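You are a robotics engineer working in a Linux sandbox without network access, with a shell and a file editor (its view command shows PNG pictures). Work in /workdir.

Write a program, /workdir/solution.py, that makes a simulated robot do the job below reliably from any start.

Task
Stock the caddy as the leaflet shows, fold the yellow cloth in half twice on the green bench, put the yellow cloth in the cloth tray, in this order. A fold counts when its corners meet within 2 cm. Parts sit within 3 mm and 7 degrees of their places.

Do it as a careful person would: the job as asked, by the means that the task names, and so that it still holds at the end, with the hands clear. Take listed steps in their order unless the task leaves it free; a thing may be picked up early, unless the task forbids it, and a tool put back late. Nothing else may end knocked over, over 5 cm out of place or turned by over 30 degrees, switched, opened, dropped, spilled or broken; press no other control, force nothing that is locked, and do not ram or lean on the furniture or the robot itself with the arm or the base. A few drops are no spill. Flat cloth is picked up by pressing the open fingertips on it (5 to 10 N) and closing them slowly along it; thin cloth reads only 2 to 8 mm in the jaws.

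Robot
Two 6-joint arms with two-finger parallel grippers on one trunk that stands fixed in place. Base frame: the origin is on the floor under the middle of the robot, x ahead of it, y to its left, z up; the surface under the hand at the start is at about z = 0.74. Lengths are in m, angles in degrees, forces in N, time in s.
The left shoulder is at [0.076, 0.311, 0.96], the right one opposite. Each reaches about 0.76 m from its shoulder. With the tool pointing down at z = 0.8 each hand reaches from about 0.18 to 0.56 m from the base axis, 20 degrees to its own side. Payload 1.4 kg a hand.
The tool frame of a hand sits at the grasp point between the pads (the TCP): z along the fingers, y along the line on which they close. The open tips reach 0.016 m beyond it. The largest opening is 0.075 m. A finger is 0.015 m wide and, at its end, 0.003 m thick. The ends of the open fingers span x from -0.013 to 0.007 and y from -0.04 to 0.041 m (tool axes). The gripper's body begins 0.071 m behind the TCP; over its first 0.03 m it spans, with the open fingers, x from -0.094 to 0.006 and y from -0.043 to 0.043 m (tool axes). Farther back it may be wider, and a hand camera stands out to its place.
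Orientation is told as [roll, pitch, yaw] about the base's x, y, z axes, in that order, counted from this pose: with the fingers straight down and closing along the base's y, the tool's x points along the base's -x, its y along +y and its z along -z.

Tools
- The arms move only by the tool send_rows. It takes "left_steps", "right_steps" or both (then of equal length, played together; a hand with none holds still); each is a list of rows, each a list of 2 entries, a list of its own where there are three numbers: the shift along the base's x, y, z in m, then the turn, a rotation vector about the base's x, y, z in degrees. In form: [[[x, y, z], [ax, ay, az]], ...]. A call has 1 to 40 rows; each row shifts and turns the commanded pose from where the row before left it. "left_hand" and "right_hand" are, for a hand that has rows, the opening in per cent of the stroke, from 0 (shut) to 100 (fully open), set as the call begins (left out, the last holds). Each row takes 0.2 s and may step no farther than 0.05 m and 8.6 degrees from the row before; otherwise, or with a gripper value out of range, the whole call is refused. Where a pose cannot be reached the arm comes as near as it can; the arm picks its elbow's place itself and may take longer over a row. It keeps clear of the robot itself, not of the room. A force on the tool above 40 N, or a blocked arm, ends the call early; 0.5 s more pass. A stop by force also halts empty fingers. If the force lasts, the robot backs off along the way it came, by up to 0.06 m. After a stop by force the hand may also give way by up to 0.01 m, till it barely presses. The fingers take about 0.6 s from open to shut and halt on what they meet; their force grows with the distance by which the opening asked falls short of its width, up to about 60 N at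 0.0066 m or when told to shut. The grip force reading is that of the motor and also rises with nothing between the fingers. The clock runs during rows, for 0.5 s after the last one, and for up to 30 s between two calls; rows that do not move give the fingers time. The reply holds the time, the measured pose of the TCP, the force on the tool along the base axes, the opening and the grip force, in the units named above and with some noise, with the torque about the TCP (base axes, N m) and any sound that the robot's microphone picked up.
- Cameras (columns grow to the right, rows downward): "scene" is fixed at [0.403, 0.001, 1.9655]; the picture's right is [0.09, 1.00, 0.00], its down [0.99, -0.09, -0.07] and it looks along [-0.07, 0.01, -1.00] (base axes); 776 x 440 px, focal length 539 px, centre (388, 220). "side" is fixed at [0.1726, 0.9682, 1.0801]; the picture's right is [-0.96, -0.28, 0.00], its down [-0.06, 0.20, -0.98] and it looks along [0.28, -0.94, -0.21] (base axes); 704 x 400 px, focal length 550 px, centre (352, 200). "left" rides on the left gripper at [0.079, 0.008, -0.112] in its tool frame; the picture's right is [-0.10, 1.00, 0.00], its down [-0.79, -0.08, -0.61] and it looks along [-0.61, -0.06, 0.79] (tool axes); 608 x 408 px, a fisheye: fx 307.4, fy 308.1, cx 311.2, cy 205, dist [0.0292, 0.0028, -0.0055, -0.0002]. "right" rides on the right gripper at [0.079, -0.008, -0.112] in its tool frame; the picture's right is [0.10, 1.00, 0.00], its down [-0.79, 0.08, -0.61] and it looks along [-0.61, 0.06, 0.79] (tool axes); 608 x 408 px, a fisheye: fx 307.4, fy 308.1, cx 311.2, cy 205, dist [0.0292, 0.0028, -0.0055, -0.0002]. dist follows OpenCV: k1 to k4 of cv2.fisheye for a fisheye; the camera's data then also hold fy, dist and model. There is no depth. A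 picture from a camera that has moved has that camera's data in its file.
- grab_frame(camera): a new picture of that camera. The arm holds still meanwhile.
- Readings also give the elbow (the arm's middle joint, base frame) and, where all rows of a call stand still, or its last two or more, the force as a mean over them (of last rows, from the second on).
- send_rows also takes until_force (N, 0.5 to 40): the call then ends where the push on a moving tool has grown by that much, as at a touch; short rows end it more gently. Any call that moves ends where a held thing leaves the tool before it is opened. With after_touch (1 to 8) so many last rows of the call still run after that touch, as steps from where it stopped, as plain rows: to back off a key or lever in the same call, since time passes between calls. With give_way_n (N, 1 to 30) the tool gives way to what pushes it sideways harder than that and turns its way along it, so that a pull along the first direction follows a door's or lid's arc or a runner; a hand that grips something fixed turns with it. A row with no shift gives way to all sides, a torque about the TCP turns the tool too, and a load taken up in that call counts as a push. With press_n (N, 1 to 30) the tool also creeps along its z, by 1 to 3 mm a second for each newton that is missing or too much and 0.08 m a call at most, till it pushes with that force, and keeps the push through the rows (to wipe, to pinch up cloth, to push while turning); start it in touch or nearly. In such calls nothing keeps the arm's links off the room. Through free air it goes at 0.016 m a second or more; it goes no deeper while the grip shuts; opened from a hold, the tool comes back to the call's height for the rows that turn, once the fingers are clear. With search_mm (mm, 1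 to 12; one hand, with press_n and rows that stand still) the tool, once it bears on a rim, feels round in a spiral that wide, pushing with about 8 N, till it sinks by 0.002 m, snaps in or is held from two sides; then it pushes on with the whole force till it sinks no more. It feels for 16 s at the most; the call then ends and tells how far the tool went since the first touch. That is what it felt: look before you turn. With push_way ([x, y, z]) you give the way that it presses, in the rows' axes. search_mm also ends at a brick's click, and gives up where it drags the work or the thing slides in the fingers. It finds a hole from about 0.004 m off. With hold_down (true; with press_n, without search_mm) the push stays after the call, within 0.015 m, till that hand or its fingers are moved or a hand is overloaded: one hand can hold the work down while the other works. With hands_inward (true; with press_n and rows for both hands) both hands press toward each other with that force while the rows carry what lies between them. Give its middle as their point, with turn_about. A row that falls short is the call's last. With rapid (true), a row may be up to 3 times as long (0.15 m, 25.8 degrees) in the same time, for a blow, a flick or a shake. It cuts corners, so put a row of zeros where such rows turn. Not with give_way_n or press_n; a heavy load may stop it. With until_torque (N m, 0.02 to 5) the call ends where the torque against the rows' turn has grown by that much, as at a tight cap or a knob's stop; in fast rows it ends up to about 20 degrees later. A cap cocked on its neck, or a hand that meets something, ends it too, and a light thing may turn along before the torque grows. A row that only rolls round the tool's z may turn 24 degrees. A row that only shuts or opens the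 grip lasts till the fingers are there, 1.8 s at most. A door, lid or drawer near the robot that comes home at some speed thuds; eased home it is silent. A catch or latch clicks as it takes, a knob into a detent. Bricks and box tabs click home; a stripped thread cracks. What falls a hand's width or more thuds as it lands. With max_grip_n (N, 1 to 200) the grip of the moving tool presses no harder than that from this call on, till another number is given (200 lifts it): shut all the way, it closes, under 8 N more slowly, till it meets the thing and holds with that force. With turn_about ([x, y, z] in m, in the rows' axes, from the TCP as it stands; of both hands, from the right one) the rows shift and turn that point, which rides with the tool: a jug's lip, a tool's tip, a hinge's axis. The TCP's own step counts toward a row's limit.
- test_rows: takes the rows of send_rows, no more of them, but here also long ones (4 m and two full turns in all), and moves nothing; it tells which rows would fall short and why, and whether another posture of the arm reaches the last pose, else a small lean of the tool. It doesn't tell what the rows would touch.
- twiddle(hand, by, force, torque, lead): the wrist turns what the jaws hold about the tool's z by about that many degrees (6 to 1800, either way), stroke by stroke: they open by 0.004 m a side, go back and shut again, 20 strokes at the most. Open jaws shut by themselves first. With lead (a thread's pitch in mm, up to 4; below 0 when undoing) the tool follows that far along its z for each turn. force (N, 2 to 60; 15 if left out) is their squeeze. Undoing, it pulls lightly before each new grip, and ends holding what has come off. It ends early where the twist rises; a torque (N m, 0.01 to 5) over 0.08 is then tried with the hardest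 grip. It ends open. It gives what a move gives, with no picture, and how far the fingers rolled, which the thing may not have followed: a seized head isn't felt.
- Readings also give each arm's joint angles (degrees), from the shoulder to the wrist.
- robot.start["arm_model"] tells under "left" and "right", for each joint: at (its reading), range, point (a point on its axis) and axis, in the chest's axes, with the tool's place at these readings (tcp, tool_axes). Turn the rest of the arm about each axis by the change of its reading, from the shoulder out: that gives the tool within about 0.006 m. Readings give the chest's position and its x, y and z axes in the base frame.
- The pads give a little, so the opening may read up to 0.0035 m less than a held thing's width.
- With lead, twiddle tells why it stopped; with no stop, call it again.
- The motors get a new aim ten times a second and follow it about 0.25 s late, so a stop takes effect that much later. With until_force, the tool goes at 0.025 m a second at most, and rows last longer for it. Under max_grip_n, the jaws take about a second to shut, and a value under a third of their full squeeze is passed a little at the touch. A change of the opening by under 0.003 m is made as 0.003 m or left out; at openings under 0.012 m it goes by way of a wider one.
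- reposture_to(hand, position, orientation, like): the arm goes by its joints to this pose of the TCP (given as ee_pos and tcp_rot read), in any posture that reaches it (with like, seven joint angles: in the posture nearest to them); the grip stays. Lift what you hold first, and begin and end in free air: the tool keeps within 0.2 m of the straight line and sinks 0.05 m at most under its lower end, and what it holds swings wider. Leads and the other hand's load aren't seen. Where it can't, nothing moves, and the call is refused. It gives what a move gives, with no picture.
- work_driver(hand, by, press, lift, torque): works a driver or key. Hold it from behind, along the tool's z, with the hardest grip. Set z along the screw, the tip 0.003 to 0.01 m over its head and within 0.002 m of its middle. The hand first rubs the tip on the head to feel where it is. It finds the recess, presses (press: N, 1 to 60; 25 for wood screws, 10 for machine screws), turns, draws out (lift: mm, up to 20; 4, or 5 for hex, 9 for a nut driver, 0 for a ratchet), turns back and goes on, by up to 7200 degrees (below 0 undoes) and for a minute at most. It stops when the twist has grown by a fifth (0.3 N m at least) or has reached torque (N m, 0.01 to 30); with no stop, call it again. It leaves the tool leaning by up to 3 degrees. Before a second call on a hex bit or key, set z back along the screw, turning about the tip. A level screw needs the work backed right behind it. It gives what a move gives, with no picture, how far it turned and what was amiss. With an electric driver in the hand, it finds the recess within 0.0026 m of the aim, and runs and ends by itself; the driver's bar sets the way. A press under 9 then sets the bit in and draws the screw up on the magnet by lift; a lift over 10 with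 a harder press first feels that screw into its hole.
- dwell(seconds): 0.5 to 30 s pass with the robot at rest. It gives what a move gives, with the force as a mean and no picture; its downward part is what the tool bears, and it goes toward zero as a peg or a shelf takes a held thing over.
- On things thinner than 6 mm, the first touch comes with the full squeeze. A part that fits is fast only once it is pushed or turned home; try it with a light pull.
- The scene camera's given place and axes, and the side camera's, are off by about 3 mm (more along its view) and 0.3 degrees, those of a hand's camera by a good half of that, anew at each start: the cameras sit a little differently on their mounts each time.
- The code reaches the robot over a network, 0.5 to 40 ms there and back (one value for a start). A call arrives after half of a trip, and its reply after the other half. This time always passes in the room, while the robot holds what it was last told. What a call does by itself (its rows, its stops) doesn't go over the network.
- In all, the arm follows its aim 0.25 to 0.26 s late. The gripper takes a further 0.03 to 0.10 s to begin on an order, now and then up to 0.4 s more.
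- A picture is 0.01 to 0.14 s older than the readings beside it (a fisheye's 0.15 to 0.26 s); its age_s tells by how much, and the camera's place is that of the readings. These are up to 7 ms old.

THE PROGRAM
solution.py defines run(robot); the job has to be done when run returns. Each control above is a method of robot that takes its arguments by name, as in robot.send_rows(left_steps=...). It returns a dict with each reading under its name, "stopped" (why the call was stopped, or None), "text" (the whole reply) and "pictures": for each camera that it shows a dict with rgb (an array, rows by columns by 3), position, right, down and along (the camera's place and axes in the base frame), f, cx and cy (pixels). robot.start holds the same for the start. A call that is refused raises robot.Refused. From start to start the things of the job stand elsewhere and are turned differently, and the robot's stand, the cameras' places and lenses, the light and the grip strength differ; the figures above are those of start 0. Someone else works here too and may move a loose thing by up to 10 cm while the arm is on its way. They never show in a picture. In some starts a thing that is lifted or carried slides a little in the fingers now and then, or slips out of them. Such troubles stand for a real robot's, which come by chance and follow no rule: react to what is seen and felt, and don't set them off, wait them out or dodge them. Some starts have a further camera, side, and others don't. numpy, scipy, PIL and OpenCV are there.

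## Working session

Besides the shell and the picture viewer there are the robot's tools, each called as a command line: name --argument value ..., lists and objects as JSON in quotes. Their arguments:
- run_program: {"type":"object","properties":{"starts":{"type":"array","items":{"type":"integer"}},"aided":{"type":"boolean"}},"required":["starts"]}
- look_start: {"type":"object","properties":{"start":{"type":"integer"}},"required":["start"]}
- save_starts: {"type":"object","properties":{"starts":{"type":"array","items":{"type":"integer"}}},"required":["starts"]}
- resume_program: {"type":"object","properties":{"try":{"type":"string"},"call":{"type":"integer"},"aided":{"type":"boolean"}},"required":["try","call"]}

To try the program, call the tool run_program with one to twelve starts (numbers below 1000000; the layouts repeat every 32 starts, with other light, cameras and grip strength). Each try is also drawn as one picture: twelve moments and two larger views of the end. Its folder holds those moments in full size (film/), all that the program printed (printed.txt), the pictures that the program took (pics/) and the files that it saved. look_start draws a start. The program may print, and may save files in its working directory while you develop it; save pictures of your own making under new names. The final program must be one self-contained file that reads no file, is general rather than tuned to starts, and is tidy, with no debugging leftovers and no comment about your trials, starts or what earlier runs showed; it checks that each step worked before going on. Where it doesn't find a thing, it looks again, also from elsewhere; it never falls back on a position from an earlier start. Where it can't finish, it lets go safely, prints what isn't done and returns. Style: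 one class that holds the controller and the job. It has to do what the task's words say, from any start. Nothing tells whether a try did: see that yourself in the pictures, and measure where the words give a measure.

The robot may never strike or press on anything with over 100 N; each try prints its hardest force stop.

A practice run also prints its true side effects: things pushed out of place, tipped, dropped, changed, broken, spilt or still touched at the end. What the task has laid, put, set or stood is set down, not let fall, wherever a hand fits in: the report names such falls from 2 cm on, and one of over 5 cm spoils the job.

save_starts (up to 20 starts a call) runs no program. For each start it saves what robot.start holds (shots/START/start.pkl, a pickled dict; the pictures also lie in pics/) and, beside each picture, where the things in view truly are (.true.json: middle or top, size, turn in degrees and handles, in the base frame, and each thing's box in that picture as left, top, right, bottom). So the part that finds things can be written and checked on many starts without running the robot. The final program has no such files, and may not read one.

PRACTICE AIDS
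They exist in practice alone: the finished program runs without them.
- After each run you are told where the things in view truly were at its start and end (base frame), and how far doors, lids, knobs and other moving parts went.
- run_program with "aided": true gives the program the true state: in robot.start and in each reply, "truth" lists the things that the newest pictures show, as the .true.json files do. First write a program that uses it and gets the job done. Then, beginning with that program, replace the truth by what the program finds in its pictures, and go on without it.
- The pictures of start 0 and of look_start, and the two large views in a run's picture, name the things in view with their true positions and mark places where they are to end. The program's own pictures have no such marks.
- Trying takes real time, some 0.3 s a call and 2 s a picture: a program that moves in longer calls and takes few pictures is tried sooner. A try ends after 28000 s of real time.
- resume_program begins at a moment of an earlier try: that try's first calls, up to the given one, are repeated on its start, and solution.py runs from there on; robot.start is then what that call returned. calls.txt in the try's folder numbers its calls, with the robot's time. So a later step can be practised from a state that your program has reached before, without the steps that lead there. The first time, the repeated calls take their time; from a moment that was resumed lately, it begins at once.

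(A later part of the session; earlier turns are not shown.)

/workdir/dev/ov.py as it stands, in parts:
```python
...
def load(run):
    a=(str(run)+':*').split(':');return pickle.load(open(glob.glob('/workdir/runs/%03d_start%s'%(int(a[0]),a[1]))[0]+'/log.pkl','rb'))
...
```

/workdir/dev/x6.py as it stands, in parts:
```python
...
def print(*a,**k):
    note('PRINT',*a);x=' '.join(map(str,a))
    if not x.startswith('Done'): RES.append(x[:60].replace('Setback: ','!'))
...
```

View /workdir/v/a.png

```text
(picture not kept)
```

```bash
cd /workdir/src; cat c_core.py f_main.py
```

```text
# ---------------------------------------------------------------- the job

# The usual sizes and standard deviations of an arm's errors: joint offsets, play, sag for each m of lever,
# what wanders with the posture, and the twist of the camera on its mount.
ARM_ERRORS = np.array([[0, -1.55, 1.3, 0, 0, 0], [0.2, 0.1, 0.1, 0.1, 0.15, 0.2], [0, 3, -3.3, 5.5, 3, 0], [0] * 6, [0] * 6]) * DEG
ARM_DOUBT = np.array([[0.4 * DEG] * 6, [0.15 * DEG] * 5 + [0.4 * DEG], [0.01 * DEG] + [1.2 * DEG] * 2 + [3 * DEG] * 3,
                      [0.2 * DEG] * 6, [1.5 * MM] * 3 + [0.2 * DEG] * 3])
# The large offsets come in sets that turn the hand but hardly move its fingertips.
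HAND_TURNS = np.array([[0, 2.0, -2.2, 2.8, 0, 0], [-0.7, 0, 0, 0, 1.7, 0], [-0.3, 0, 0, 0, 0, 2.5]]) * DEG
SCENE_DOUBT = np.array([3 * MM, 3 * MM, 6 * MM] + [0.3 * DEG] * 3)
HAND_WEIGHT_AT = np.array([-0.035, 0.0, -0.1])
TIP = np.array([0.006, 0.0, FINGER_TIP])
STILL = [[0.0] * 3] * 2

SOCKET_PLAY = 1.35 * MM
# Grasps as (the fingers' tilt against the item's axis in degrees, how far the TCP stays off that axis in mm).
UPRIGHT_GRASPS = [(tilt, 0) for tilt in (10, 0, 16, 22, 28, 32, 36, 40, 44, 48, 54)]
LYING_GRASPS = [(tilt, back) for back in (2, 6, 10, 14) for tilt in (58, 64, -50, -56, 90, -90)]
# The way of an item's low edge into its socket, as (mm short of the wall, mm above the rim, share of the lean left).
ENTRY = ((4.5, 18, 1), (4.5, 6, 1), (4, -2, 1), (-3, -4.5, 1), (-4, -7, 0.85), (-3.5, -10, 0.4), (-1.5, -13, 0))

SHEET = 0.296
SIDE = {"left": 1, "right": -1}
WORK_PLACE = np.array([0.42, -0.04])
# By the number of folds made: how high the cloth's corners stand, in mm.
CORNER_HEIGHTS = ((2, 2, 2, 2), (10, 10, 4, 4), (14, 14, 9, 9))
# Where in the cloth's frame the hands press to slide it, and by which share they move apart on the way.
SLIDING = (((-0.1, 0.11, 0), (-0.1, -0.11, 0)), 0.03), (((-0.105, 0.03, 0), (0.105, -0.025, 0)), 0.03)
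SMOOTHING = ((-0.095, 0.04, 0), (0.095, 0.04, 0)), 0.32
# The pinch for each fold, with pairs for the left and the right hand: how far in from the edge and at which tilts the
# fingers press, how hard, to which opening they draw the cloth up, to which height they then ease off, what the jaws
# read with all layers between them, by how much the hands stretch the fold, and how far they open to undo the pinch.
PINCHES = (Bag(inset=(0.014, 0.014), tilts=(15, 22, 30, 38), push=10, opening=0.046, drawn=(0.016, 0.016), eased=(0.005, 0.005),
               gaps=(0.8 * MM, 9 * MM), stretch=0.008, spread=0.05),
           Bag(inset=(0.015, 0.024), tilts=(35,), push=12, opening=0.046, drawn=(0.024, 0.025), eased=(0.018, 0.006),
               gaps=(2.45 * MM, 8 * MM), stretch=0.003, spread=0.066))
GATHER_OPENING, GENTLE_GRIP = 0.06, 5
# The doubled cloth's ridge: the heights to which the right hand takes it; how wide open the left one goes astride it,
# where from the place of its press, and how much deeper it then holds it.
RIDGE = Bag(heights=(0.045,), opening=0.054, clamp=(-0.005, -0.005, 0.016), deeper=0.012)
HANGING, LYING = 0.16, 0.008
# Towing: from the folded corner to the cloth's middle and to the finger on top; the height of the tow; how far past
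# the tray's middle and to the left it ends, as the cloth lags and swings.
TOW = Bag(arm=0.105, depth=0.034, height=0.05, past=0.011, left=0.007)
SCOOP_ROLL = 8 * DEG


class Job:
    """Moves the arms, keeps track of the things, and does the steps of the job.

    A step that goes wrong raises RuntimeError; the loop round it looks again and tries anew.
    """

    def __init__(self, robot):
        self.robot = robot
        sizes = {"scene": 6, **dict.fromkeys(HANDS, ARM_DOUBT.size), **dict.fromkeys(KINDS, 6), "cloth": 12}
        ends = np.cumsum(list(sizes.values()))
        self.slot = {name: slice(end - size, end) for (name, size), end in zip(sizes.items(), ends)}
        self.errors = np.zeros(ends[-1])
        self.doubt = np.diag(np.r_[SCENE_DOUBT, ARM_DOUBT.ravel(), ARM_DOUBT.ravel(), np.zeros(6 * len(KINDS) + 12)] ** 2)
        pictures = robot.start["pictures"]
        self.scene_pose = camera_pose(pictures["scene"])
        self.tone = dict.fromkeys(("scene", *HANDS), np.array([-0.2, -0.18, 4.6], np.float32))
        self.arms, self.things, self.leaflet, self.view, self.overview = {}, {}, None, None, None
        self.setbacks, self.bad_grasps = dict.fromkeys(ITEMS, 0), []
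        self.cloth, self.cloth_yaw, self.ground = None, 0.0, TABLE
        self.folds, self.bad_pinches, self.rumpled = 0, 0, False
        for hand in HANDS:
            tool = read_tool(robot.start, hand)
            q = inverse(hand, tool)
            self.arms[hand] = Bag(q=q, aim=tool, way=np.zeros(6), slack=np.zeros(6), opening=STROKE,
                                  mount=inv(tool) @ camera_pose(pictures[hand]))
            self.errors[self.slot[hand]] = ARM_ERRORS.ravel()
            self.doubt[self.slot[hand], self.slot[hand]][:6, :6] += HAND_TURNS.T @ HAND_TURNS
            self.note_joints(hand, q)

    # ---- where things are

    def link_error(self, hand, errors, slack, lever):
        offset, play, sag, wander, _ = errors[self.slot[hand]].reshape(5, 6)
        return offset - play * slack + sag * lever + wander

    def joints(self, hand, errors=None):
        """The true joint angles of an arm."""
        arm = self.arms[hand]
        return arm.q + self.link_error(hand, self.errors if errors is None else errors, arm.slack, arm.lever)

    def frame(self, name, errors=None):
        """The true pose of a hand's tool or of a thing; None is the base."""
        errors = self.errors if errors is None else errors
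        if name is None:
            return np.eye(4)
        if name in HANDS:
            return forward(name, self.joints(name, errors))
        thing = self.things[name]
        return self.frame(thing.parent, errors) @ thing.local @ nudge(errors[self.slot[name]])

    def eye(self, camera, errors=None):
        errors = self.errors if errors is None else errors
        mounted = self.scene_pose if camera == "scene" else self.frame(camera, errors) @ self.arms[camera].mount
        return mounted @ nudge(errors[self.slot[camera]][-6:])

    def sensitivity(self, function, *names):
        """How the pose that function makes of the errors twists with each one that bears on the names."""
        columns, names = set(), list(names)
        for name in filter(None, names):
            columns.update(range(len(self.errors))[self.slot[name]])
            names += [self.things[name].parent] if name in self.things else []
        now, matrix = function(self.errors), np.zeros((6, len(self.errors)))
        for column in columns:
            step = inv(now) @ function(self.errors + 1e-6 * (np.arange(len(self.errors)) == column))
            matrix[:, column] = step[[0, 1, 2, 2, 0, 1], [3, 3, 3, 1, 2, 0]] / 1e-6
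        return matrix

    def enter(self, name, parent, frame, doubt):
        """Starts afresh on a thing that is at about this pose."""
        slot = self.slot[name]
        self.things[name] = Bag(parent=parent, local=inv(self.frame(parent)) @ frame, squash=np.eye(4))
        self.errors[slot] = self.doubt[slot] = self.doubt[:, slot] = 0
        self.doubt[slot, slot] = doubt

    def loosen(self, name, doubt):
        self.doubt[self.slot[name], self.slot[name]] += doubt

    def bodies(self, *but):
        return [(KINDS[name], self.frame(name)) for name in self.things if name not in but]

    def children(self, parent):
        return [name for name, thing in self.things.items() if thing.parent == parent]

    # ---- looking

    def fit(self, name, frame, extra):
        """Fits a thing to the newest picture, starting from a pose that is in further doubt by extra."""
        def relative(errors):
            return inv(self.eye(view.camera, errors)) @ self.frame(name, errors)

        kind, view, thing = KINDS[name], self.view, self.things[name]
        thing.local, self.errors[self.slot[name]] = thing.local @ nudge(self.errors[self.slot[name]]), 0
        view.pose = self.eye(view.camera)
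        sight = apply(inv(frame), view.pose[:3, 3]) - kind.middle
        if norm(project(view, apply(frame, kind.middle)) - view.centre) > 420 or view.camera in HANDS and norm(sight) > 0.42:
            return None
        matrix = self.sensitivity(relative, view.camera, name)
        blur = 0.3 * norm(sight) / view.focal[0]
        flaw = np.diag([blur ** 2] * 3 + [(blur / kind.reach) ** 2] * 3)
        flaw[:3, :3] += np.outer(sight, sight) * (2 * blur / kind.reach + 0.06 * (thing.parent == "left")) ** 2
        prior = matrix @ self.doubt @ matrix.T + extra + flaw
        fit = register(view, kind, frame @ thing.squash, prior, self.bodies(name))
        return fit and Bag(**vars(fit), start=frame, extra=extra, matrix=matrix, prior=prior, flaw=flaw, relative=relative)

    def accept(self, name, fit):
        """Learns from a fit if it convinces."""
        thing = self.things[name]
        if not convincing(fit, 0.2 if thing.parent == "left" else 0.33) or fit.surprise > 6:
            self.view.missed |= {name} if fit and fit.share > 0.3 else set()
            return
        thing.local = inv(self.frame(thing.parent)) @ fit.start
        self.loosen(name, fit.extra)
        gain, found = self.doubt @ fit.matrix.T @ inv(fit.prior), fit.relative(self.errors) @ nudge(fit.twist)
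        self.errors += gain @ fit.twist
        self.errors += gain @ (difference(fit.relative(self.errors), found) - fit.flaw @ inv(fit.prior) @ fit.twist)
        self.doubt -= gain @ (fit.prior - fit.covariance) @ gain.T
        self.doubt = (self.doubt + self.doubt.T) / 2
        self.view.seen[name], self.view.pose = fit, self.eye(self.view.camera)

    def learn(self, miss, noise, *names):
        """Learns that a length, which miss makes of the errors, is about zero. False if that cannot be."""
        slope = self.sensitivity(lambda errors: pose((miss(errors), 0, 0)), *names)[0]
        spread = slope @ self.doubt @ slope + noise ** 2
        if miss(self.errors) ** 2 > 16 * spread:
            return False
        gain = self.doubt @ slope / spread
        self.errors -= gain * miss(self.errors)
        self.doubt -= np.outer(gain, gain) * spread
        return True

    def take_picture(self, camera):
        """Takes a picture. One from a hand is older than its readings, so it is taken anew while the arm still sways."""
        for _ in range(4):
            picture = self.robot.grab_frame(camera=camera)["pictures"][camera]
            if camera not in HANDS:
                break
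            before, tool = forward(camera, self.arms[camera].q), camera_pose(picture) @ inv(self.arms[camera].mount)
            self.note_joints(camera, inverse(camera, tool))
            if norm((tool - before)[:3, 3]) < 1.5 * MM:
                break
            self.note_reply(self.robot.dwell(seconds=0.5))
        view = self.view = view_of(picture, self.tone[camera])
        self.tone[camera], view.pose, view.camera, view.seen, view.missed = view.tone, self.eye(camera), camera, {}, set()
        hulls = [self.leaflet] if camera == "scene" and self.leaflet is not None else []
        for hand, arm in self.arms.items():
            if hand == camera:
                view.shade = 0.8
                own = hand_hulls(arm.gap)
                hulls += [apply(self.frame(hand), hull) for hull in own[:1] + own[len(HAND_BOXES):]]
            else:
                hulls += arm_hulls(hand, self.joints(hand), arm.gap)
        mask_out(view, hulls)

    def look(self, camera):
        """Takes a picture and measures the known things in it. Gives the names of those seen."""
        self.take_picture(camera)
        for name in KINDS:
            if name in self.children(camera):
                self.measure_held(name)
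            elif name in self.things and self.things[name].parent != "left":
                self.measure(name)
        return set(self.view.seen)

    def measure(self, name):
        frame = self.frame(name)
        self.accept(name, self.fit(name, frame, resting_doubt(frame, 0.25 * MM, 0.1 * DEG, tipping=0)))

    def held(self, name):
        """The left tool's pose in the frame of an item."""
        return inv(self.frame(name)) @ self.frame("left")

    def sliding_doubt(self, name, slide, swing):
        """The covariance of the twist of a held item that may have slid down the pads and swung between them."""
        grasp, up = self.held(name), self.frame(name)[2, :3]
        hinges = grasp[:3, 1] * swing, np.cross(grasp[:3, 1], UP) * swing * 0.1 * ITEMS[name].round
        twists = np.array([np.r_[slide * way, 0, 0, 0] for way in (up, 0.15 * np.cross(up, grasp[:3, 1]), 0.05 * grasp[:3, 1])]
                          + [np.r_[np.cross(grasp[:3, 3], hinge), hinge] for hinge in hinges])
        return twists.T @ twists

    def measure_held(self, name):
        """Measures the item in the left hand. It counts as slid or, after a touch, as swung only if that fits clearly better."""
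        def merit(fit):
            return (fit.edges + fit.quality) / 2 if fit and fit.surprise < 6 else 0

        frame, tool, thing = self.frame(name), self.frame("left"), self.things[name]
        best = self.fit(name, frame, self.sliding_doubt(name, 0.1 * MM, 0.1 * DEG))
        bar = max(merit(best) + 0.08, 0.75 * thing.quality)
        if merit(best) < (thing.quality - 0.03 if thing.quality else 0.58):
            guesses = [(drop, 0, self.sliding_doubt(name, 4 * MM, 1.5 * DEG)) for drop in (0, 9, 18, 28, 40)]
            guesses += [(0, swing, self.sliding_doubt(name, MM, 6 * DEG)) for swing in (8, -8, 16, -16, 26, -26) if thing.touched]
            for drop, swing, doubt in guesses:
                fit = self.fit(name, shifted(tool @ pose(rotation=rot_y(swing * DEG)) @ inv(tool) @ frame, -drop * MM * UP), doubt)
                if convincing(fit, 0.2) and merit(fit) - 0.002 * (drop + abs(swing)) > bar:
                    self.say("SLID", drop, swing, fit.twist * (1000, 1000, 1000, 57, 57, 57), "%.2f %.2f %.2f" % (thing.quality, merit(best), merit(fit)))
                    best, bar = fit, merit(fit) - 0.002 * (drop + abs(swing))
        self.accept(name, best)
        if name in self.view.seen:
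            thing.quality = max(thing.quality, merit(best))

    def find(self, name, within=None, lying=False, better_than=0.0):
        """Searches the newest picture for a thing on the bench: everywhere, or within a distance of its last place."""
        step = (8 if name in ("caddy", "tray") else 5) * MM
        if within is not None:
            places = apply(self.frame(name), KINDS[name].middle)[:2] + lattice(*[np.arange(-within, within, step)] * 2)
        else:
            places = lattice(np.arange(0.18, 0.82, step), np.arange(-0.78 if name == "tray" else -0.2, 0.75, step))
        if self.leaflet is not None:
            foot = (self.leaflet[1] - self.leaflet[0])[:2]
            along, behind = ((places - self.leaflet[:2, :2].mean(0)) @ rot_z(bearing(foot))[:2, :2]).T
            places = places[(behind < -0.01) | (abs(along) > norm(foot) / 2 + 0.02)]
        fit = detect(self.view, KINDS[name], places, self.bodies(name, *self.children(name)), lying)
        if fit is None or fit.quality < better_than:
            return False
        yaw = 0 if KINDS[name].round and not lying else 5 * DEG
        self.enter(name, None, fit.pose, resting_doubt(fit.pose, 10 * MM, yaw))
        self.measure(name)
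        return True

    # ---- moving

    def note_joints(self, hand, q, turned_at=None):
        """Takes in a new reading of the motors; turned_at is where each one last set out in its present way."""
        arm, wander = self.arms[hand], self.slot[hand].start + 18 + np.arange(6)
        play = np.maximum(self.errors[self.slot[hand]][6:12], 0.1 * DEG)
        since, slack = turned_at or (arm.q, arm.slack)
        kept = np.exp(-norm(q - arm.q) / (30 * DEG))
        self.errors[wander] *= kept
        self.doubt[wander] *= kept
        self.doubt[:, wander] *= kept
        self.doubt[wander, wander] += (1 - kept ** 2) * ARM_DOUBT[3] ** 2 + (0.05 * DEG) ** 2
        arm.q, arm.slack = q, np.clip(slack + (q - since) / play, -1, 1)
        arm.lever = -levers(hand, q, HAND_WEIGHT_AT)[:, 2]
        arm.gap = getattr(arm, "gap", STROKE)

    def note_reply(self, reply, turned_at=None):
        for hand, arm in self.arms.items():
            self.note_joints(hand, inverse(hand, read_tool(reply, hand)), (turned_at or {}).get(hand))
            arm.gap, arm.force = reply[hand + "_finger_gap"], np.array(reply[hand + "_ft_force"])

    def take_aim(self, hand):
        """Makes the commanded pose, which is unknown at first and after a stop, the present one."""
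        arm = self.arms[hand]
        arm.aim = forward(hand, arm.q)
        angles = Rotation.from_matrix(arm.aim[:3, :3] @ FINGERS_DOWN).as_euler("xyz", degrees=True)
        try:
            self.note_reply(self.robot.reposture_to(hand=hand, position=arm.aim[:3, 3].tolist(), orientation=angles.tolist()))
        except self.robot.Refused:
            pass

    def send(self, rows, turned_at=None, fumbling=False, **options):
        """Plays rows, given for each hand. A call that ends early is a setback, unless fumbling fingers just lose touch."""
        count = len(next(iter(rows.values())))
        for first in range(0, count, 40):
            reply = self.robot.send_rows(**{hand + "_steps": steps[first:first + 40] for hand, steps in rows.items()},
                                         **options)
            if reply["stopped"] or "out of reach" in reply["text"]:
                short = np.array(re.findall(r"short by ([\d.]+) m and ([\d.]+) degrees", reply["text"]), float)
                cut_off = reply["stopped"] or first + 40 < count or not short.size or (short > (0.008, 6)).any()
                self.note_reply(reply)
                for hand in rows:
                    if cut_off or f"{hand} hand out of reach" in reply["text"]:
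                        self.take_aim(hand)
                if cut_off and not (fumbling and "left the tool" in (reply["stopped"] or "")):
                    raise RuntimeError(reply["stopped"] or "a pose is out of reach")
                return
        self.note_reply(reply, turned_at)

    def follow(self, paths, pace=0.04, push=None, pushing=False, settle=1, **options):
        """Moves the hands together through equally many true joint angles, by at most pace in a row, and eases them to rest.

        The commands lead the joints by their friction and play. push gives the force that each
        hand's fingertips are to bear on something at the end or, with pushing, all along.
        """
        aims, turned_at = {}, {}
        for hand, path in paths.items():
            arm, before = self.arms[hand], self.joints(hand)
            since, slack, aims[hand] = arm.q.copy(), arm.slack.copy(), [arm.aim]
            for q in path:
                way = np.clip(arm.way + (q - before) / (0.08 * DEG), -1, 1)
                motors = q - self.link_error(hand, self.errors, way, -levers(hand, q, HAND_WEIGHT_AT)[:, 2])
                turning = (way * arm.way < 0) & (q is not path[0])
                since[turning], slack[turning] = (before - q + motors)[turning], arm.way[turning]
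                arm.way, before = way, q
                lead = JOINT_LAG * way
                if push is not None and (pushing or q is path[-1]):
                    lead = lead + levers(hand, q, TIP) @ push[hand] / JOINT_STIFFNESS
                aims[hand].append(forward(hand, motors + lead))
            arm.aim, turned_at[hand] = aims[hand][-1], (since, slack)
        sweeps = np.max([abs(np.diff([inverse(hand, aim) for aim in aims[hand]], axis=0))[:, :4].max(1) for hand in paths], 0)
        rows = {hand: [] for hand in paths}
        for k, sweep in enumerate(sweeps):
            steps = {hand: row_between(aims[hand][k], aims[hand][k + 1]) for hand in paths}
            joint_pace = min(5 * DEG + sweeps[k + 1:].sum() / 3, 10 * DEG)
            count = int(max(max(norm(shift) / pace, norm(spin) / 8, sweep / joint_pace) for shift, spin in steps.values())) + 1
            for hand, step in steps.items():
                rows[hand] += [(step / count).tolist()] * count
        self.send({hand: steps + [STILL] * settle for hand, steps in rows.items()}, turned_at, **options)

    def move(self, goals, **options):
        """Moves the hands straight to true poses."""
        count = int(max(norm(goal[:3, 3] - self.frame(hand)[:3, 3]) for hand, goal in goals.items()) / 0.03) + 1
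        self.follow({hand: straight(hand, self.frame(hand), goal, count) for hand, goal in goals.items()}, **options)

    def grip(self, openings, force=200, rows=2, **options):
        for hand, opening in openings.items():
            self.arms[hand].opening = min(opening, STROKE)
        self.send({hand: [STILL] * rows for hand in openings}, max_grip_n=force, **options,
                  **{hand + "_hand": 100 * self.arms[hand].opening / STROKE for hand in openings})

    def obstacles(self, *but):
        """Points on everything that stands on the bench."""
        points = [apply(self.frame(name), KINDS[name].points) for name, thing in self.things.items()
                  if name not in but and thing.parent not in HANDS]
        if self.leaflet is not None:
            points += [midpoints(low, high, 0.02) for low, high in
                       zip(np.linspace(*self.leaflet[:2], 22), np.linspace(*self.leaflet[2:], 22))]
        return np.concatenate(points + [np.zeros((1, 3))])

    def room(self, hand, tool, obstacles):
        """The clearance of a hand, and of what it carries, at a pose."""
        near = obstacles[norm(obstacles - tool[:3, 3], axis=1) < 0.22]
        gaps = [hand_distance(apply(inv(tool), near), self.arms[hand].gap).min(initial=1),
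                apply(tool, hand_corners(self.arms[hand].gap))[:, 2].min() - TABLE]
        for name in self.children(hand):
            carried = tool @ inv(self.frame(hand)) @ self.frame(name)
            gaps += [distance(KINDS[name].shape, apply(inv(carried), near)).min(initial=1),
                     apply(carried, KINDS[name].points)[:, 2].min() - TABLE]
        return min(gaps)

    def way_to(self, hand, goal):
        """Joint angles up from here, across as low as is clear of the things, and down to the goal."""
        start, obstacles, best = self.frame(hand), self.obstacles(), None
        for height in np.arange(min(start[2, 3], goal[2, 3]), 1.06, 0.02):
            ends = [shifted(end, max(height - end[2, 3], 0) * UP) for end in (start, goal)]
            first, last = (inverse(hand, end) for end in ends)
            across = np.linspace(first, last, int(abs(last - first).max() / (5 * DEG)) + 2)
            tools = [forward(hand, q) for q in across]
            spare = min(min(self.room(hand, tool, obstacles) - 0.022, body_margin(hand, tool) + 0.005) for tool in tools)
            if best is None or spare > best[0]:
                rise = straight(hand, start, ends[0]) if height > start[2, 3] else []
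                descent = straight(hand, ends[1], goal) if height > goal[2, 3] else []
                best = spare, rise + list(across[1:]) + descent
            if spare > 0:
                break
        return best[1]

    def travel(self, goals):
        """Takes the hands to true poses over everything that stands in between."""
        for hand in goals:
            if norm((self.arms[hand].aim - forward(hand, self.arms[hand].q))[:3, 3]) > 0.022:
                self.take_aim(hand)
        paths = {hand: self.way_to(hand, goal) for hand, goal in goals.items()}
        count = max(len(path) for path in paths.values())
        self.follow({hand: path + [path[-1].copy() for _ in range(count - len(path))] for hand, path in paths.items()})

    def park(self, *hands):
        """Draws the hands back beside the shoulders: out of the scene camera's way, yet clear of the wall on the right."""
        headings = {"left": 80 * DEG, "right": -52 * DEG}
        self.travel({hand: pose(SHOULDER[hand] + 0.23 * heading_vector(headings[hand]) + 0.02 * UP,
                                leaning(headings[hand], 10 * DEG)) for hand in hands})

    def peer(self, hand, place, side=0.0):
        """Looks at a place on the bench from above, with the fingers just beyond it and out of the way."""
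        toward = place - SHOULDER[hand]
        tilt, short = (np.interp(norm(toward[:2]), (0.42, 0.62), span) for span in ((10 * DEG, 30 * DEG), (0.03, 0.12)))
        heading = bearing(toward) + side
        position = SHOULDER[hand] + np.clip(norm(toward[:2]) - short, 0.25, 0.55) * heading_vector(heading) - 0.04 * UP
        self.travel({hand: pose(position, leaning(heading, tilt))})
        return self.look(hand)

    # ---- the whole job

    def hands_off(self):
        """Opens both hands from the cloth and lifts them. An item in the left hand stays there."""
        for hand, arm in self.arms.items():
            if not self.children(hand):
                self.grip({hand: max(arm.gap, 0.03)}, rows=3)
            if self.frame(hand)[2, 3] < TABLE + 0.12:
                self.rise([hand])

    def attempt(self, step, *arguments):
        """Does a step. If it goes wrong, frees the hands and gives what the trouble was."""
        try:
            step(*arguments)
        except (RuntimeError, self.robot.Refused) as trouble:
            print(f"Setback: {trouble}.")
            with contextlib.suppress(RuntimeError, self.robot.Refused):
                self.hands_off()
            return trouble

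    def work(self):
        for hand in HANDS:
            self.take_aim(hand)
        for title, step in (("stock the caddy", self.stock_caddy), ("fold the cloth in half twice", self.fold_cloth),
                            ("put the cloth in its tray", self.stow_cloth)):
            trouble = self.attempt(step)
            print(f"Not done: {title}; {trouble}." if trouble else f"Done: {title}.")
        self.attempt(self.park, *HANDS)


def run(robot):
    Job(robot).work()
```

```bash
cd /workdir; python - <<'E'
import json,glob,numpy as np,re
D={}
for f in glob.glob('runs/*/pics/000_scene.json')+glob.glob('shots/*/pics/*scene.json'):
    s=int(re.search(r'(?:start|shots/)(\d+)',f).group(1))
    j=json.load(open(f)); D[s]=(np.array(j['position']),np.array(j['along']),j['f'],j['cx'],j['cy'])
print(len(D))
import collections
P=np.array([v[0] for v in D.values()])
for s,v in sorted(D.items(),key=lambda kv:kv[1][0][1]):
    if v[1][2]>-0.80 or abs(v[0][1])>0.35: print(s,s%32,v[0].round(2),v[1].round(2),round(v[2]),v[3],v[4])
import matplotlib
E
sed -n '/def look_from_above/,/^$/p' src/d_caddy.py
```

```text
190
27 27 [-0.07 -0.44  2.2 ] [ 0.34  0.22 -0.92] 604 388.0 220.0
1117 29 [-0.02 -0.43  2.21] [ 0.36  0.27 -0.89] 604 388.0 220.0
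39 7 [ 0.13 -0.41  2.17] [ 0.14  0.33 -0.93] 565 388.0 220.0
193 1 [ 0.7  -0.39  2.2 ] [-0.12  0.3  -0.95] 491 388.0 220.0
733 29 [-0.02 -0.37  2.23] [ 0.35  0.24 -0.9 ] 604 388.0 220.0
353 1 [0.7  0.35 1.88] [-0.21 -0.17 -0.96] 418 388.0 220.0
483 3 [0.16 0.35 1.86] [ 0.31 -0.15 -0.94] 537 388.0 220.0
514 2 [0.14 0.36 1.88] [ 0.26 -0.19 -0.95] 599 388.0 220.0
35 3 [0.14 0.37 2.22] [ 0.22 -0.16 -0.96] 604 388.0 220.0
771 3 [0.17 0.39 1.85] [ 0.32 -0.17 -0.93] 552 388.0 220.0
675 3 [0.14 0.41 2.21] [ 0.25 -0.15 -0.96] 604 388.0 220.0
25 25 [0.06 0.42 1.85] [ 0.26 -0.22 -0.94] 457 388.0 220.0
707 3 [0.2  0.44 1.85] [ 0.29 -0.21 -0.93] 498 388.0 220.0
1027 3 [0.21 0.45 1.85] [ 0.28 -0.23 -0.93] 478 388.0 220.0
547 3 [0.09 0.46 2.18] [ 0.29 -0.18 -0.94] 604 388.0 220.0
519 7 [0.61 0.46 2.2 ] [-0.17 -0.29 -0.94] 540 388.0 220.0
1095 7 [0.65 0.47 2.19] [-0.24 -0.28 -0.93] 579 388.0 220.0
417 1 [0.07 0.51 2.2 ] [ 0.32 -0.23 -0.92] 604 388.0 220.0
551 7 [0.83 0.97 1.84] [-0.35 -0.61 -0.71] 604 388.0 220.0
28 28 [0.87 1.02 1.75] [-0.38 -0.67 -0.64] 604 388.0 220.0
1063 7 [-0.22  1.1   1.57] [ 0.44 -0.71 -0.55] 604 388.0 220.0
    def look_from_above(self):
        """Parks the arms and brings all that the scene camera shows up to date."""
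        self.park(*HANDS)
        seen = self.look("scene")
        for name in KINDS:
            if name in self.things and name not in seen and self.things[name].parent is None:
                self.find(name, within=0.14) or self.find(name)
            elif name not in self.things:
                self.find(name)
            if name == "tray" and self.leaflet is None:
                self.leaflet = find_leaflet(self.view, self.bodies())
                mask_out(self.view, [] if self.leaflet is None else [self.leaflet])
        self.overview = self.view
Traceback (most recent call last):
  File "<stdin>", line 11, in <module>
ModuleNotFoundError: No module named 'matplotlib'
```

```bash
cd /workdir/src; sed -n 1,260p a_geometry.py
```

```text
"""Stock the caddy, fold the yellow cloth in half twice and lay it in the cloth tray.

The things are found by their colours and located by fitting their edges in the pictures.
One Kalman filter holds their places together with the errors of the arms and cameras, so
every picture also calibrates the arm that took it. Lengths are in m and angles in radians,
except in the tables of shapes, which are in mm.
"""
import contextlib
import itertools
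import re
from types import SimpleNamespace as Bag

import cv2
import numpy as np
from numpy.linalg import inv, norm
from scipy.spatial import cKDTree
from scipy.spatial.transform import Rotation

MM = 0.001
DEG = np.pi / 180
TABLE = 0.74
CELL = 4 * MM
UP = np.array([0.0, 0.0, 1.0])
HANDS = ("left", "right")


# ---------------------------------------------------------------- poses

def rot_x(angle):
    c, s = np.cos(angle), np.sin(angle)
    return np.array([[1, 0, 0], [0, c, -s], [0, s, c]])


def rot_y(angle):
    c, s = np.cos(angle), np.sin(angle)
    return np.array([[c, 0, s], [0, 1, 0], [-s, 0, c]])


def rot_z(angle):
    c, s = np.cos(angle), np.sin(angle)
    return np.array([[c, -s, 0], [s, c, 0], [0, 0, 1]])


def turn(vector):
    return cv2.Rodrigues(np.asarray(vector, float))[0]


def turn_vector(matrix):
    return Rotation.from_matrix(matrix).as_rotvec()


def pose(position=(0, 0, 0), rotation=np.eye(3)):
    frame = np.eye(4)
    frame[:3, :3], frame[:3, 3] = rotation, position
    return frame


def apply(frame, points):
    return np.asarray(points) @ frame[:3, :3].T + frame[:3, 3]


def shifted(frame, shift):
    return pose(shift) @ frame


def nudge(twist):
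    return pose(twist[:3], turn(twist[3:]))


def difference(start, end):
    """The twist, in the axes of start, that nudges start onto end."""
    step = inv(start) @ end
    return np.r_[step[:3, 3], turn_vector(step[:3, :3])]


def blend(start, end, share):
    return start @ nudge(share * difference(start, end))


def unit(vector):
    return vector / np.maximum(norm(vector, axis=-1, keepdims=True), 1e-9)


def bearing(vector):
    return np.arctan2(vector[1], vector[0])


def heading_vector(angle):
    return np.array([np.cos(angle), np.sin(angle), 0.0])


def wrap(angle, period=2 * np.pi):
    return (angle + period / 2) % period - period / 2


def lattice(*axes):
    return np.stack(np.meshgrid(*axes, indexing="ij"), -1).reshape(-1, len(axes))


# ---------------------------------------------------------------- the arms

SHOULDER = {"left": np.array([0.06, 0.3, 0.96]), "right": np.array([0.06, -0.3, 0.96])}
SHOULDER_LINK, UPPER_ARM, FOREARM, WRIST_LINK = 0.02, 0.264, (0.245, 0.06), 0.0739
WRIST_TO_TCP = np.array([0.044, 0.0, 0.1663])
FINGERS_DOWN = np.diag([-1.0, 1.0, -1.0])
JOINT_LOW = np.array([-140, -80, -66, -84, -84, -114]) * DEG
JOINT_HIGH = np.array([140, 114, 82, 84, 84, 114]) * DEG
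JOINT_LAG = np.array([0.25, 0.65, 0.45, 0.45, 0.35, 0.3]) * DEG
JOINT_STIFFNESS = np.array([80.0, 80.0, 80.0, 10.0, 10.0, 10.0])
STROKE = 0.075
FINGER_TIP = 0.016


def chain(hand, q):
    """The tool's pose, and each joint's axis and a point on it."""
    base = rot_z(q[0])
    pitch = base @ rot_y(q[1] + q[2] + q[3])
    shoulder = SHOULDER[hand] + SHOULDER_LINK * base[:, 0]
    elbow = shoulder + UPPER_ARM * (base @ rot_y(q[1]))[:, 2]
    knuckle = elbow + base @ rot_y(q[1] + q[2]) @ (FOREARM[0], 0, FOREARM[1])
    wrist = knuckle + WRIST_LINK * pitch[:, 0]
    rotation = pitch @ rot_z(q[4]) @ rot_x(q[5]) @ rot_y(np.pi / 2)
    axes = [UP, base[:, 1], base[:, 1], base[:, 1], pitch[:, 2], rotation[:, 2]]
    points = [SHOULDER[hand], shoulder, elbow, knuckle, wrist, wrist]
    return pose(wrist + rotation @ WRIST_TO_TCP, rotation), np.array(axes), np.array(points)


def forward(hand, q):
    return chain(hand, q)[0]


def levers(hand, q, point):
    """How a point that rides with the tool moves with each joint, one row a joint."""
    tool, axes, points = chain(hand, q)
    return np.cross(axes, apply(tool, point) - points)


def inverse(hand, tool):
    """The joint angles for a pose; out of reach, those of a pose near it with a joint at its limit."""
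    wrist = apply(tool, -WRIST_TO_TCP) - SHOULDER[hand]
    azimuth = bearing(wrist)
    r = rot_z(-azimuth) @ tool[:3, :3] @ rot_y(-np.pi / 2)
    pitch = np.arctan2(-r[2, 0], r[0, 0])
    out = norm(wrist[:2]) - SHOULDER_LINK - WRIST_LINK * np.cos(pitch)
    up = wrist[2] + WRIST_LINK * np.sin(pitch)
    fore, crook = np.hypot(*FOREARM), np.arctan2(*FOREARM)
    bend = np.arccos(np.clip((out ** 2 + up ** 2 - UPPER_ARM ** 2 - fore ** 2) / (2 * UPPER_ARM * fore), -1, 1))
    elbow = np.clip(bend - crook, JOINT_LOW[2], JOINT_HIGH[2])
    shoulder = np.arctan2(out, up) - np.arctan2(fore * np.sin(elbow + crook), UPPER_ARM + fore * np.cos(elbow + crook))
    return np.clip([azimuth, shoulder, elbow, wrap(pitch - shoulder - elbow), np.arcsin(np.clip(r[1, 0], -1, 1)),
                    np.arctan2(-r[1, 2], r[1, 1])], JOINT_LOW, JOINT_HIGH)


def joint_margin(q):
    return min((q - JOINT_LOW).min(), (JOINT_HIGH - q).min())


def leaning(heading, tilt):
    """The tool's axes with the fingers leaning from straight down toward a heading."""
    return rot_z(heading) @ rot_y(-tilt) @ FINGERS_DOWN


def read_tool(reply, hand):
    angles = Rotation.from_euler("xyz", reply[hand + "_tcp_rot"], degrees=True)
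    return pose(reply[hand + "_ee_pos"], angles.as_matrix() @ FINGERS_DOWN)


def row_between(start, end):
    return np.array([end[:3, 3] - start[:3, 3], turn_vector(end[:3, :3] @ start[:3, :3].T) / DEG])


def straight(hand, start, end, count=None):
    """Joint angles along the straight way between two poses."""
    count = count or int(norm(end[:3, 3] - start[:3, 3]) / 0.03) + 1
    return [inverse(hand, blend(start, end, k / count)) for k in range(1, count + 1)]


# The gripper in its tool frame, in mm: a finger as (z, back edge, thickness), the rest as boxes.
FINGER = np.array([[-66, -97, 25], [-55, -97, 25], [-45, -78, 23], [-30, -52, 17], [-10, -35, 9], [16, -13, 3]])
FINGER_FRONT = 7
HAND_BOXES = np.array([[[-97, -50, -108], [7, 50, -64]],
                       [[-80, -36, -215], [-8, 36, -108]],
                       [[7, -19, -135], [91, 19, -100]]])
HAND_CAMERA = np.array([0.079, 0.0, -0.112])


def hand_distance(points, opening):
    """Distance from the gripper of points given in its tool frame."""
    points = points / MM
    x, y, z = points[..., 0], abs(points[..., 1]) - opening / MM / 2, points[..., 2]
    back, thickness = (np.interp(z, FINGER[:, 0], FINGER[:, k]) for k in (1, 2))
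    gaps = [np.stack([np.maximum(0.75 * (back - x), x - FINGER_FRONT), np.maximum(-y, y - thickness),
                      np.maximum(FINGER[0, 0] - z, z - FINGER[-1, 0])], -1)]
    gaps += [np.maximum(low - points, points - high) for low, high in HAND_BOXES]
    gaps = np.array(gaps)
    return (norm(np.maximum(gaps, 0), axis=-1) + np.minimum(gaps.max(-1), 0)).min(0) * MM


def body_margin(hand, tool):
    """How far the hand's camera and fingers stay outside the zone round the robot's own body."""
    margins = []
    for point, keep_off in ((apply(tool, HAND_CAMERA), 0.0), (tool[:3, 3], -0.02)):
        margins += [max(point[0] - 0.195, point[2] - 0.935) - keep_off,
                    norm(point[:2] - SHOULDER[hand][:2]) - 0.115, norm(point[:2]) - 0.17]
    back = apply(tool, lattice((-0.09,), (-0.045, 0.045), (-0.07, -0.215)))
    return min(*margins, np.max([back[:, 0] - 0.14, abs(back[:, 1]) - 0.17, back[:, 2] - 0.96], 0).min())


def hand_hulls(opening):
    """Corners of convex pieces that together cover the gripper, in its tool frame."""
    hulls = [lattice(*box.T) for box in HAND_BOXES]
    for side, k in itertools.product((-1, 1), range(len(FINGER) - 1)):
        hulls.append(np.array([[x, side * (opening / MM / 2 + y), z] for z, back, thickness in FINGER[k:k + 2]
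                               for x in (back, FINGER_FRONT) for y in (0, thickness)]))
    return [hull * MM for hull in hulls]


SHUT_HAND, OPEN_HAND = (np.concatenate(hand_hulls(opening)) for opening in (0, STROKE))


def hand_corners(opening):
    return SHUT_HAND + opening / STROKE * (OPEN_HAND - SHUT_HAND)


def hands_apart(first, second):
    """The gap between two grippers at these poses."""
    return min(hand_distance(apply(inv(a) @ b, SHUT_HAND), 0).min() for a, b in ((first, second), (second, first)))


def strain_of(hand, tool, opening, obstacles):
    """How awkward a pose of a hand is; infinite if it is out of reach or too tight."""
    heights = apply(tool, hand_corners(opening))[:, 2] - TABLE
    aloof = body_margin(hand, tool)
    if heights.min() < 2 * MM or aloof <= 0:
        return np.inf
    q = inverse(hand, tool)
    margin = min(joint_margin(q), joint_margin(inverse(hand, shifted(tool, 0.04 * UP))))
    if margin < 1.5 * DEG:
        return np.inf
    near = obstacles[norm(obstacles - tool[:3, 3], axis=1) < 0.2]
    room = min(hand_distance(apply(inv(tool), near), opening).min(initial=1), heights[:8 * len(HAND_BOXES)].min())
    if room < MM:
        return np.inf
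    sight = np.linspace(apply(tool, HAND_CAMERA), tool[:3, 3] - 0.03 * UP, 12)[:-2]
    blocked = norm(near[:, None] - sight, axis=2).min(initial=1) < 12 * MM
    return (10 * MM / room) ** 2 + (12 * MM / aloof) ** 2 + (8 * DEG / margin) ** 2 + blocked + norm(q[4:]) ** 2 / 2


def arm_hulls(hand, q, opening):
    """Corners of convex pieces that together cover an arm, in the base frame."""
    tool, _, joints = chain(hand, q)
    cube = lattice(*[(-0.04, 0.04)] * 3) @ rot_z(q[0]).T
    return ([apply(tool, hull) for hull in hand_hulls(opening)]
            + [np.r_[start + cube, end + cube] for start, end in zip(joints[1:4], joints[2:5])])


# ---------------------------------------------------------------- the things

def solid(profile, at=(0, 0), half=None, bore=None, marks=None):
    """An upright solid from its (radius, height) profile: round, or a box grown by the radius.
```

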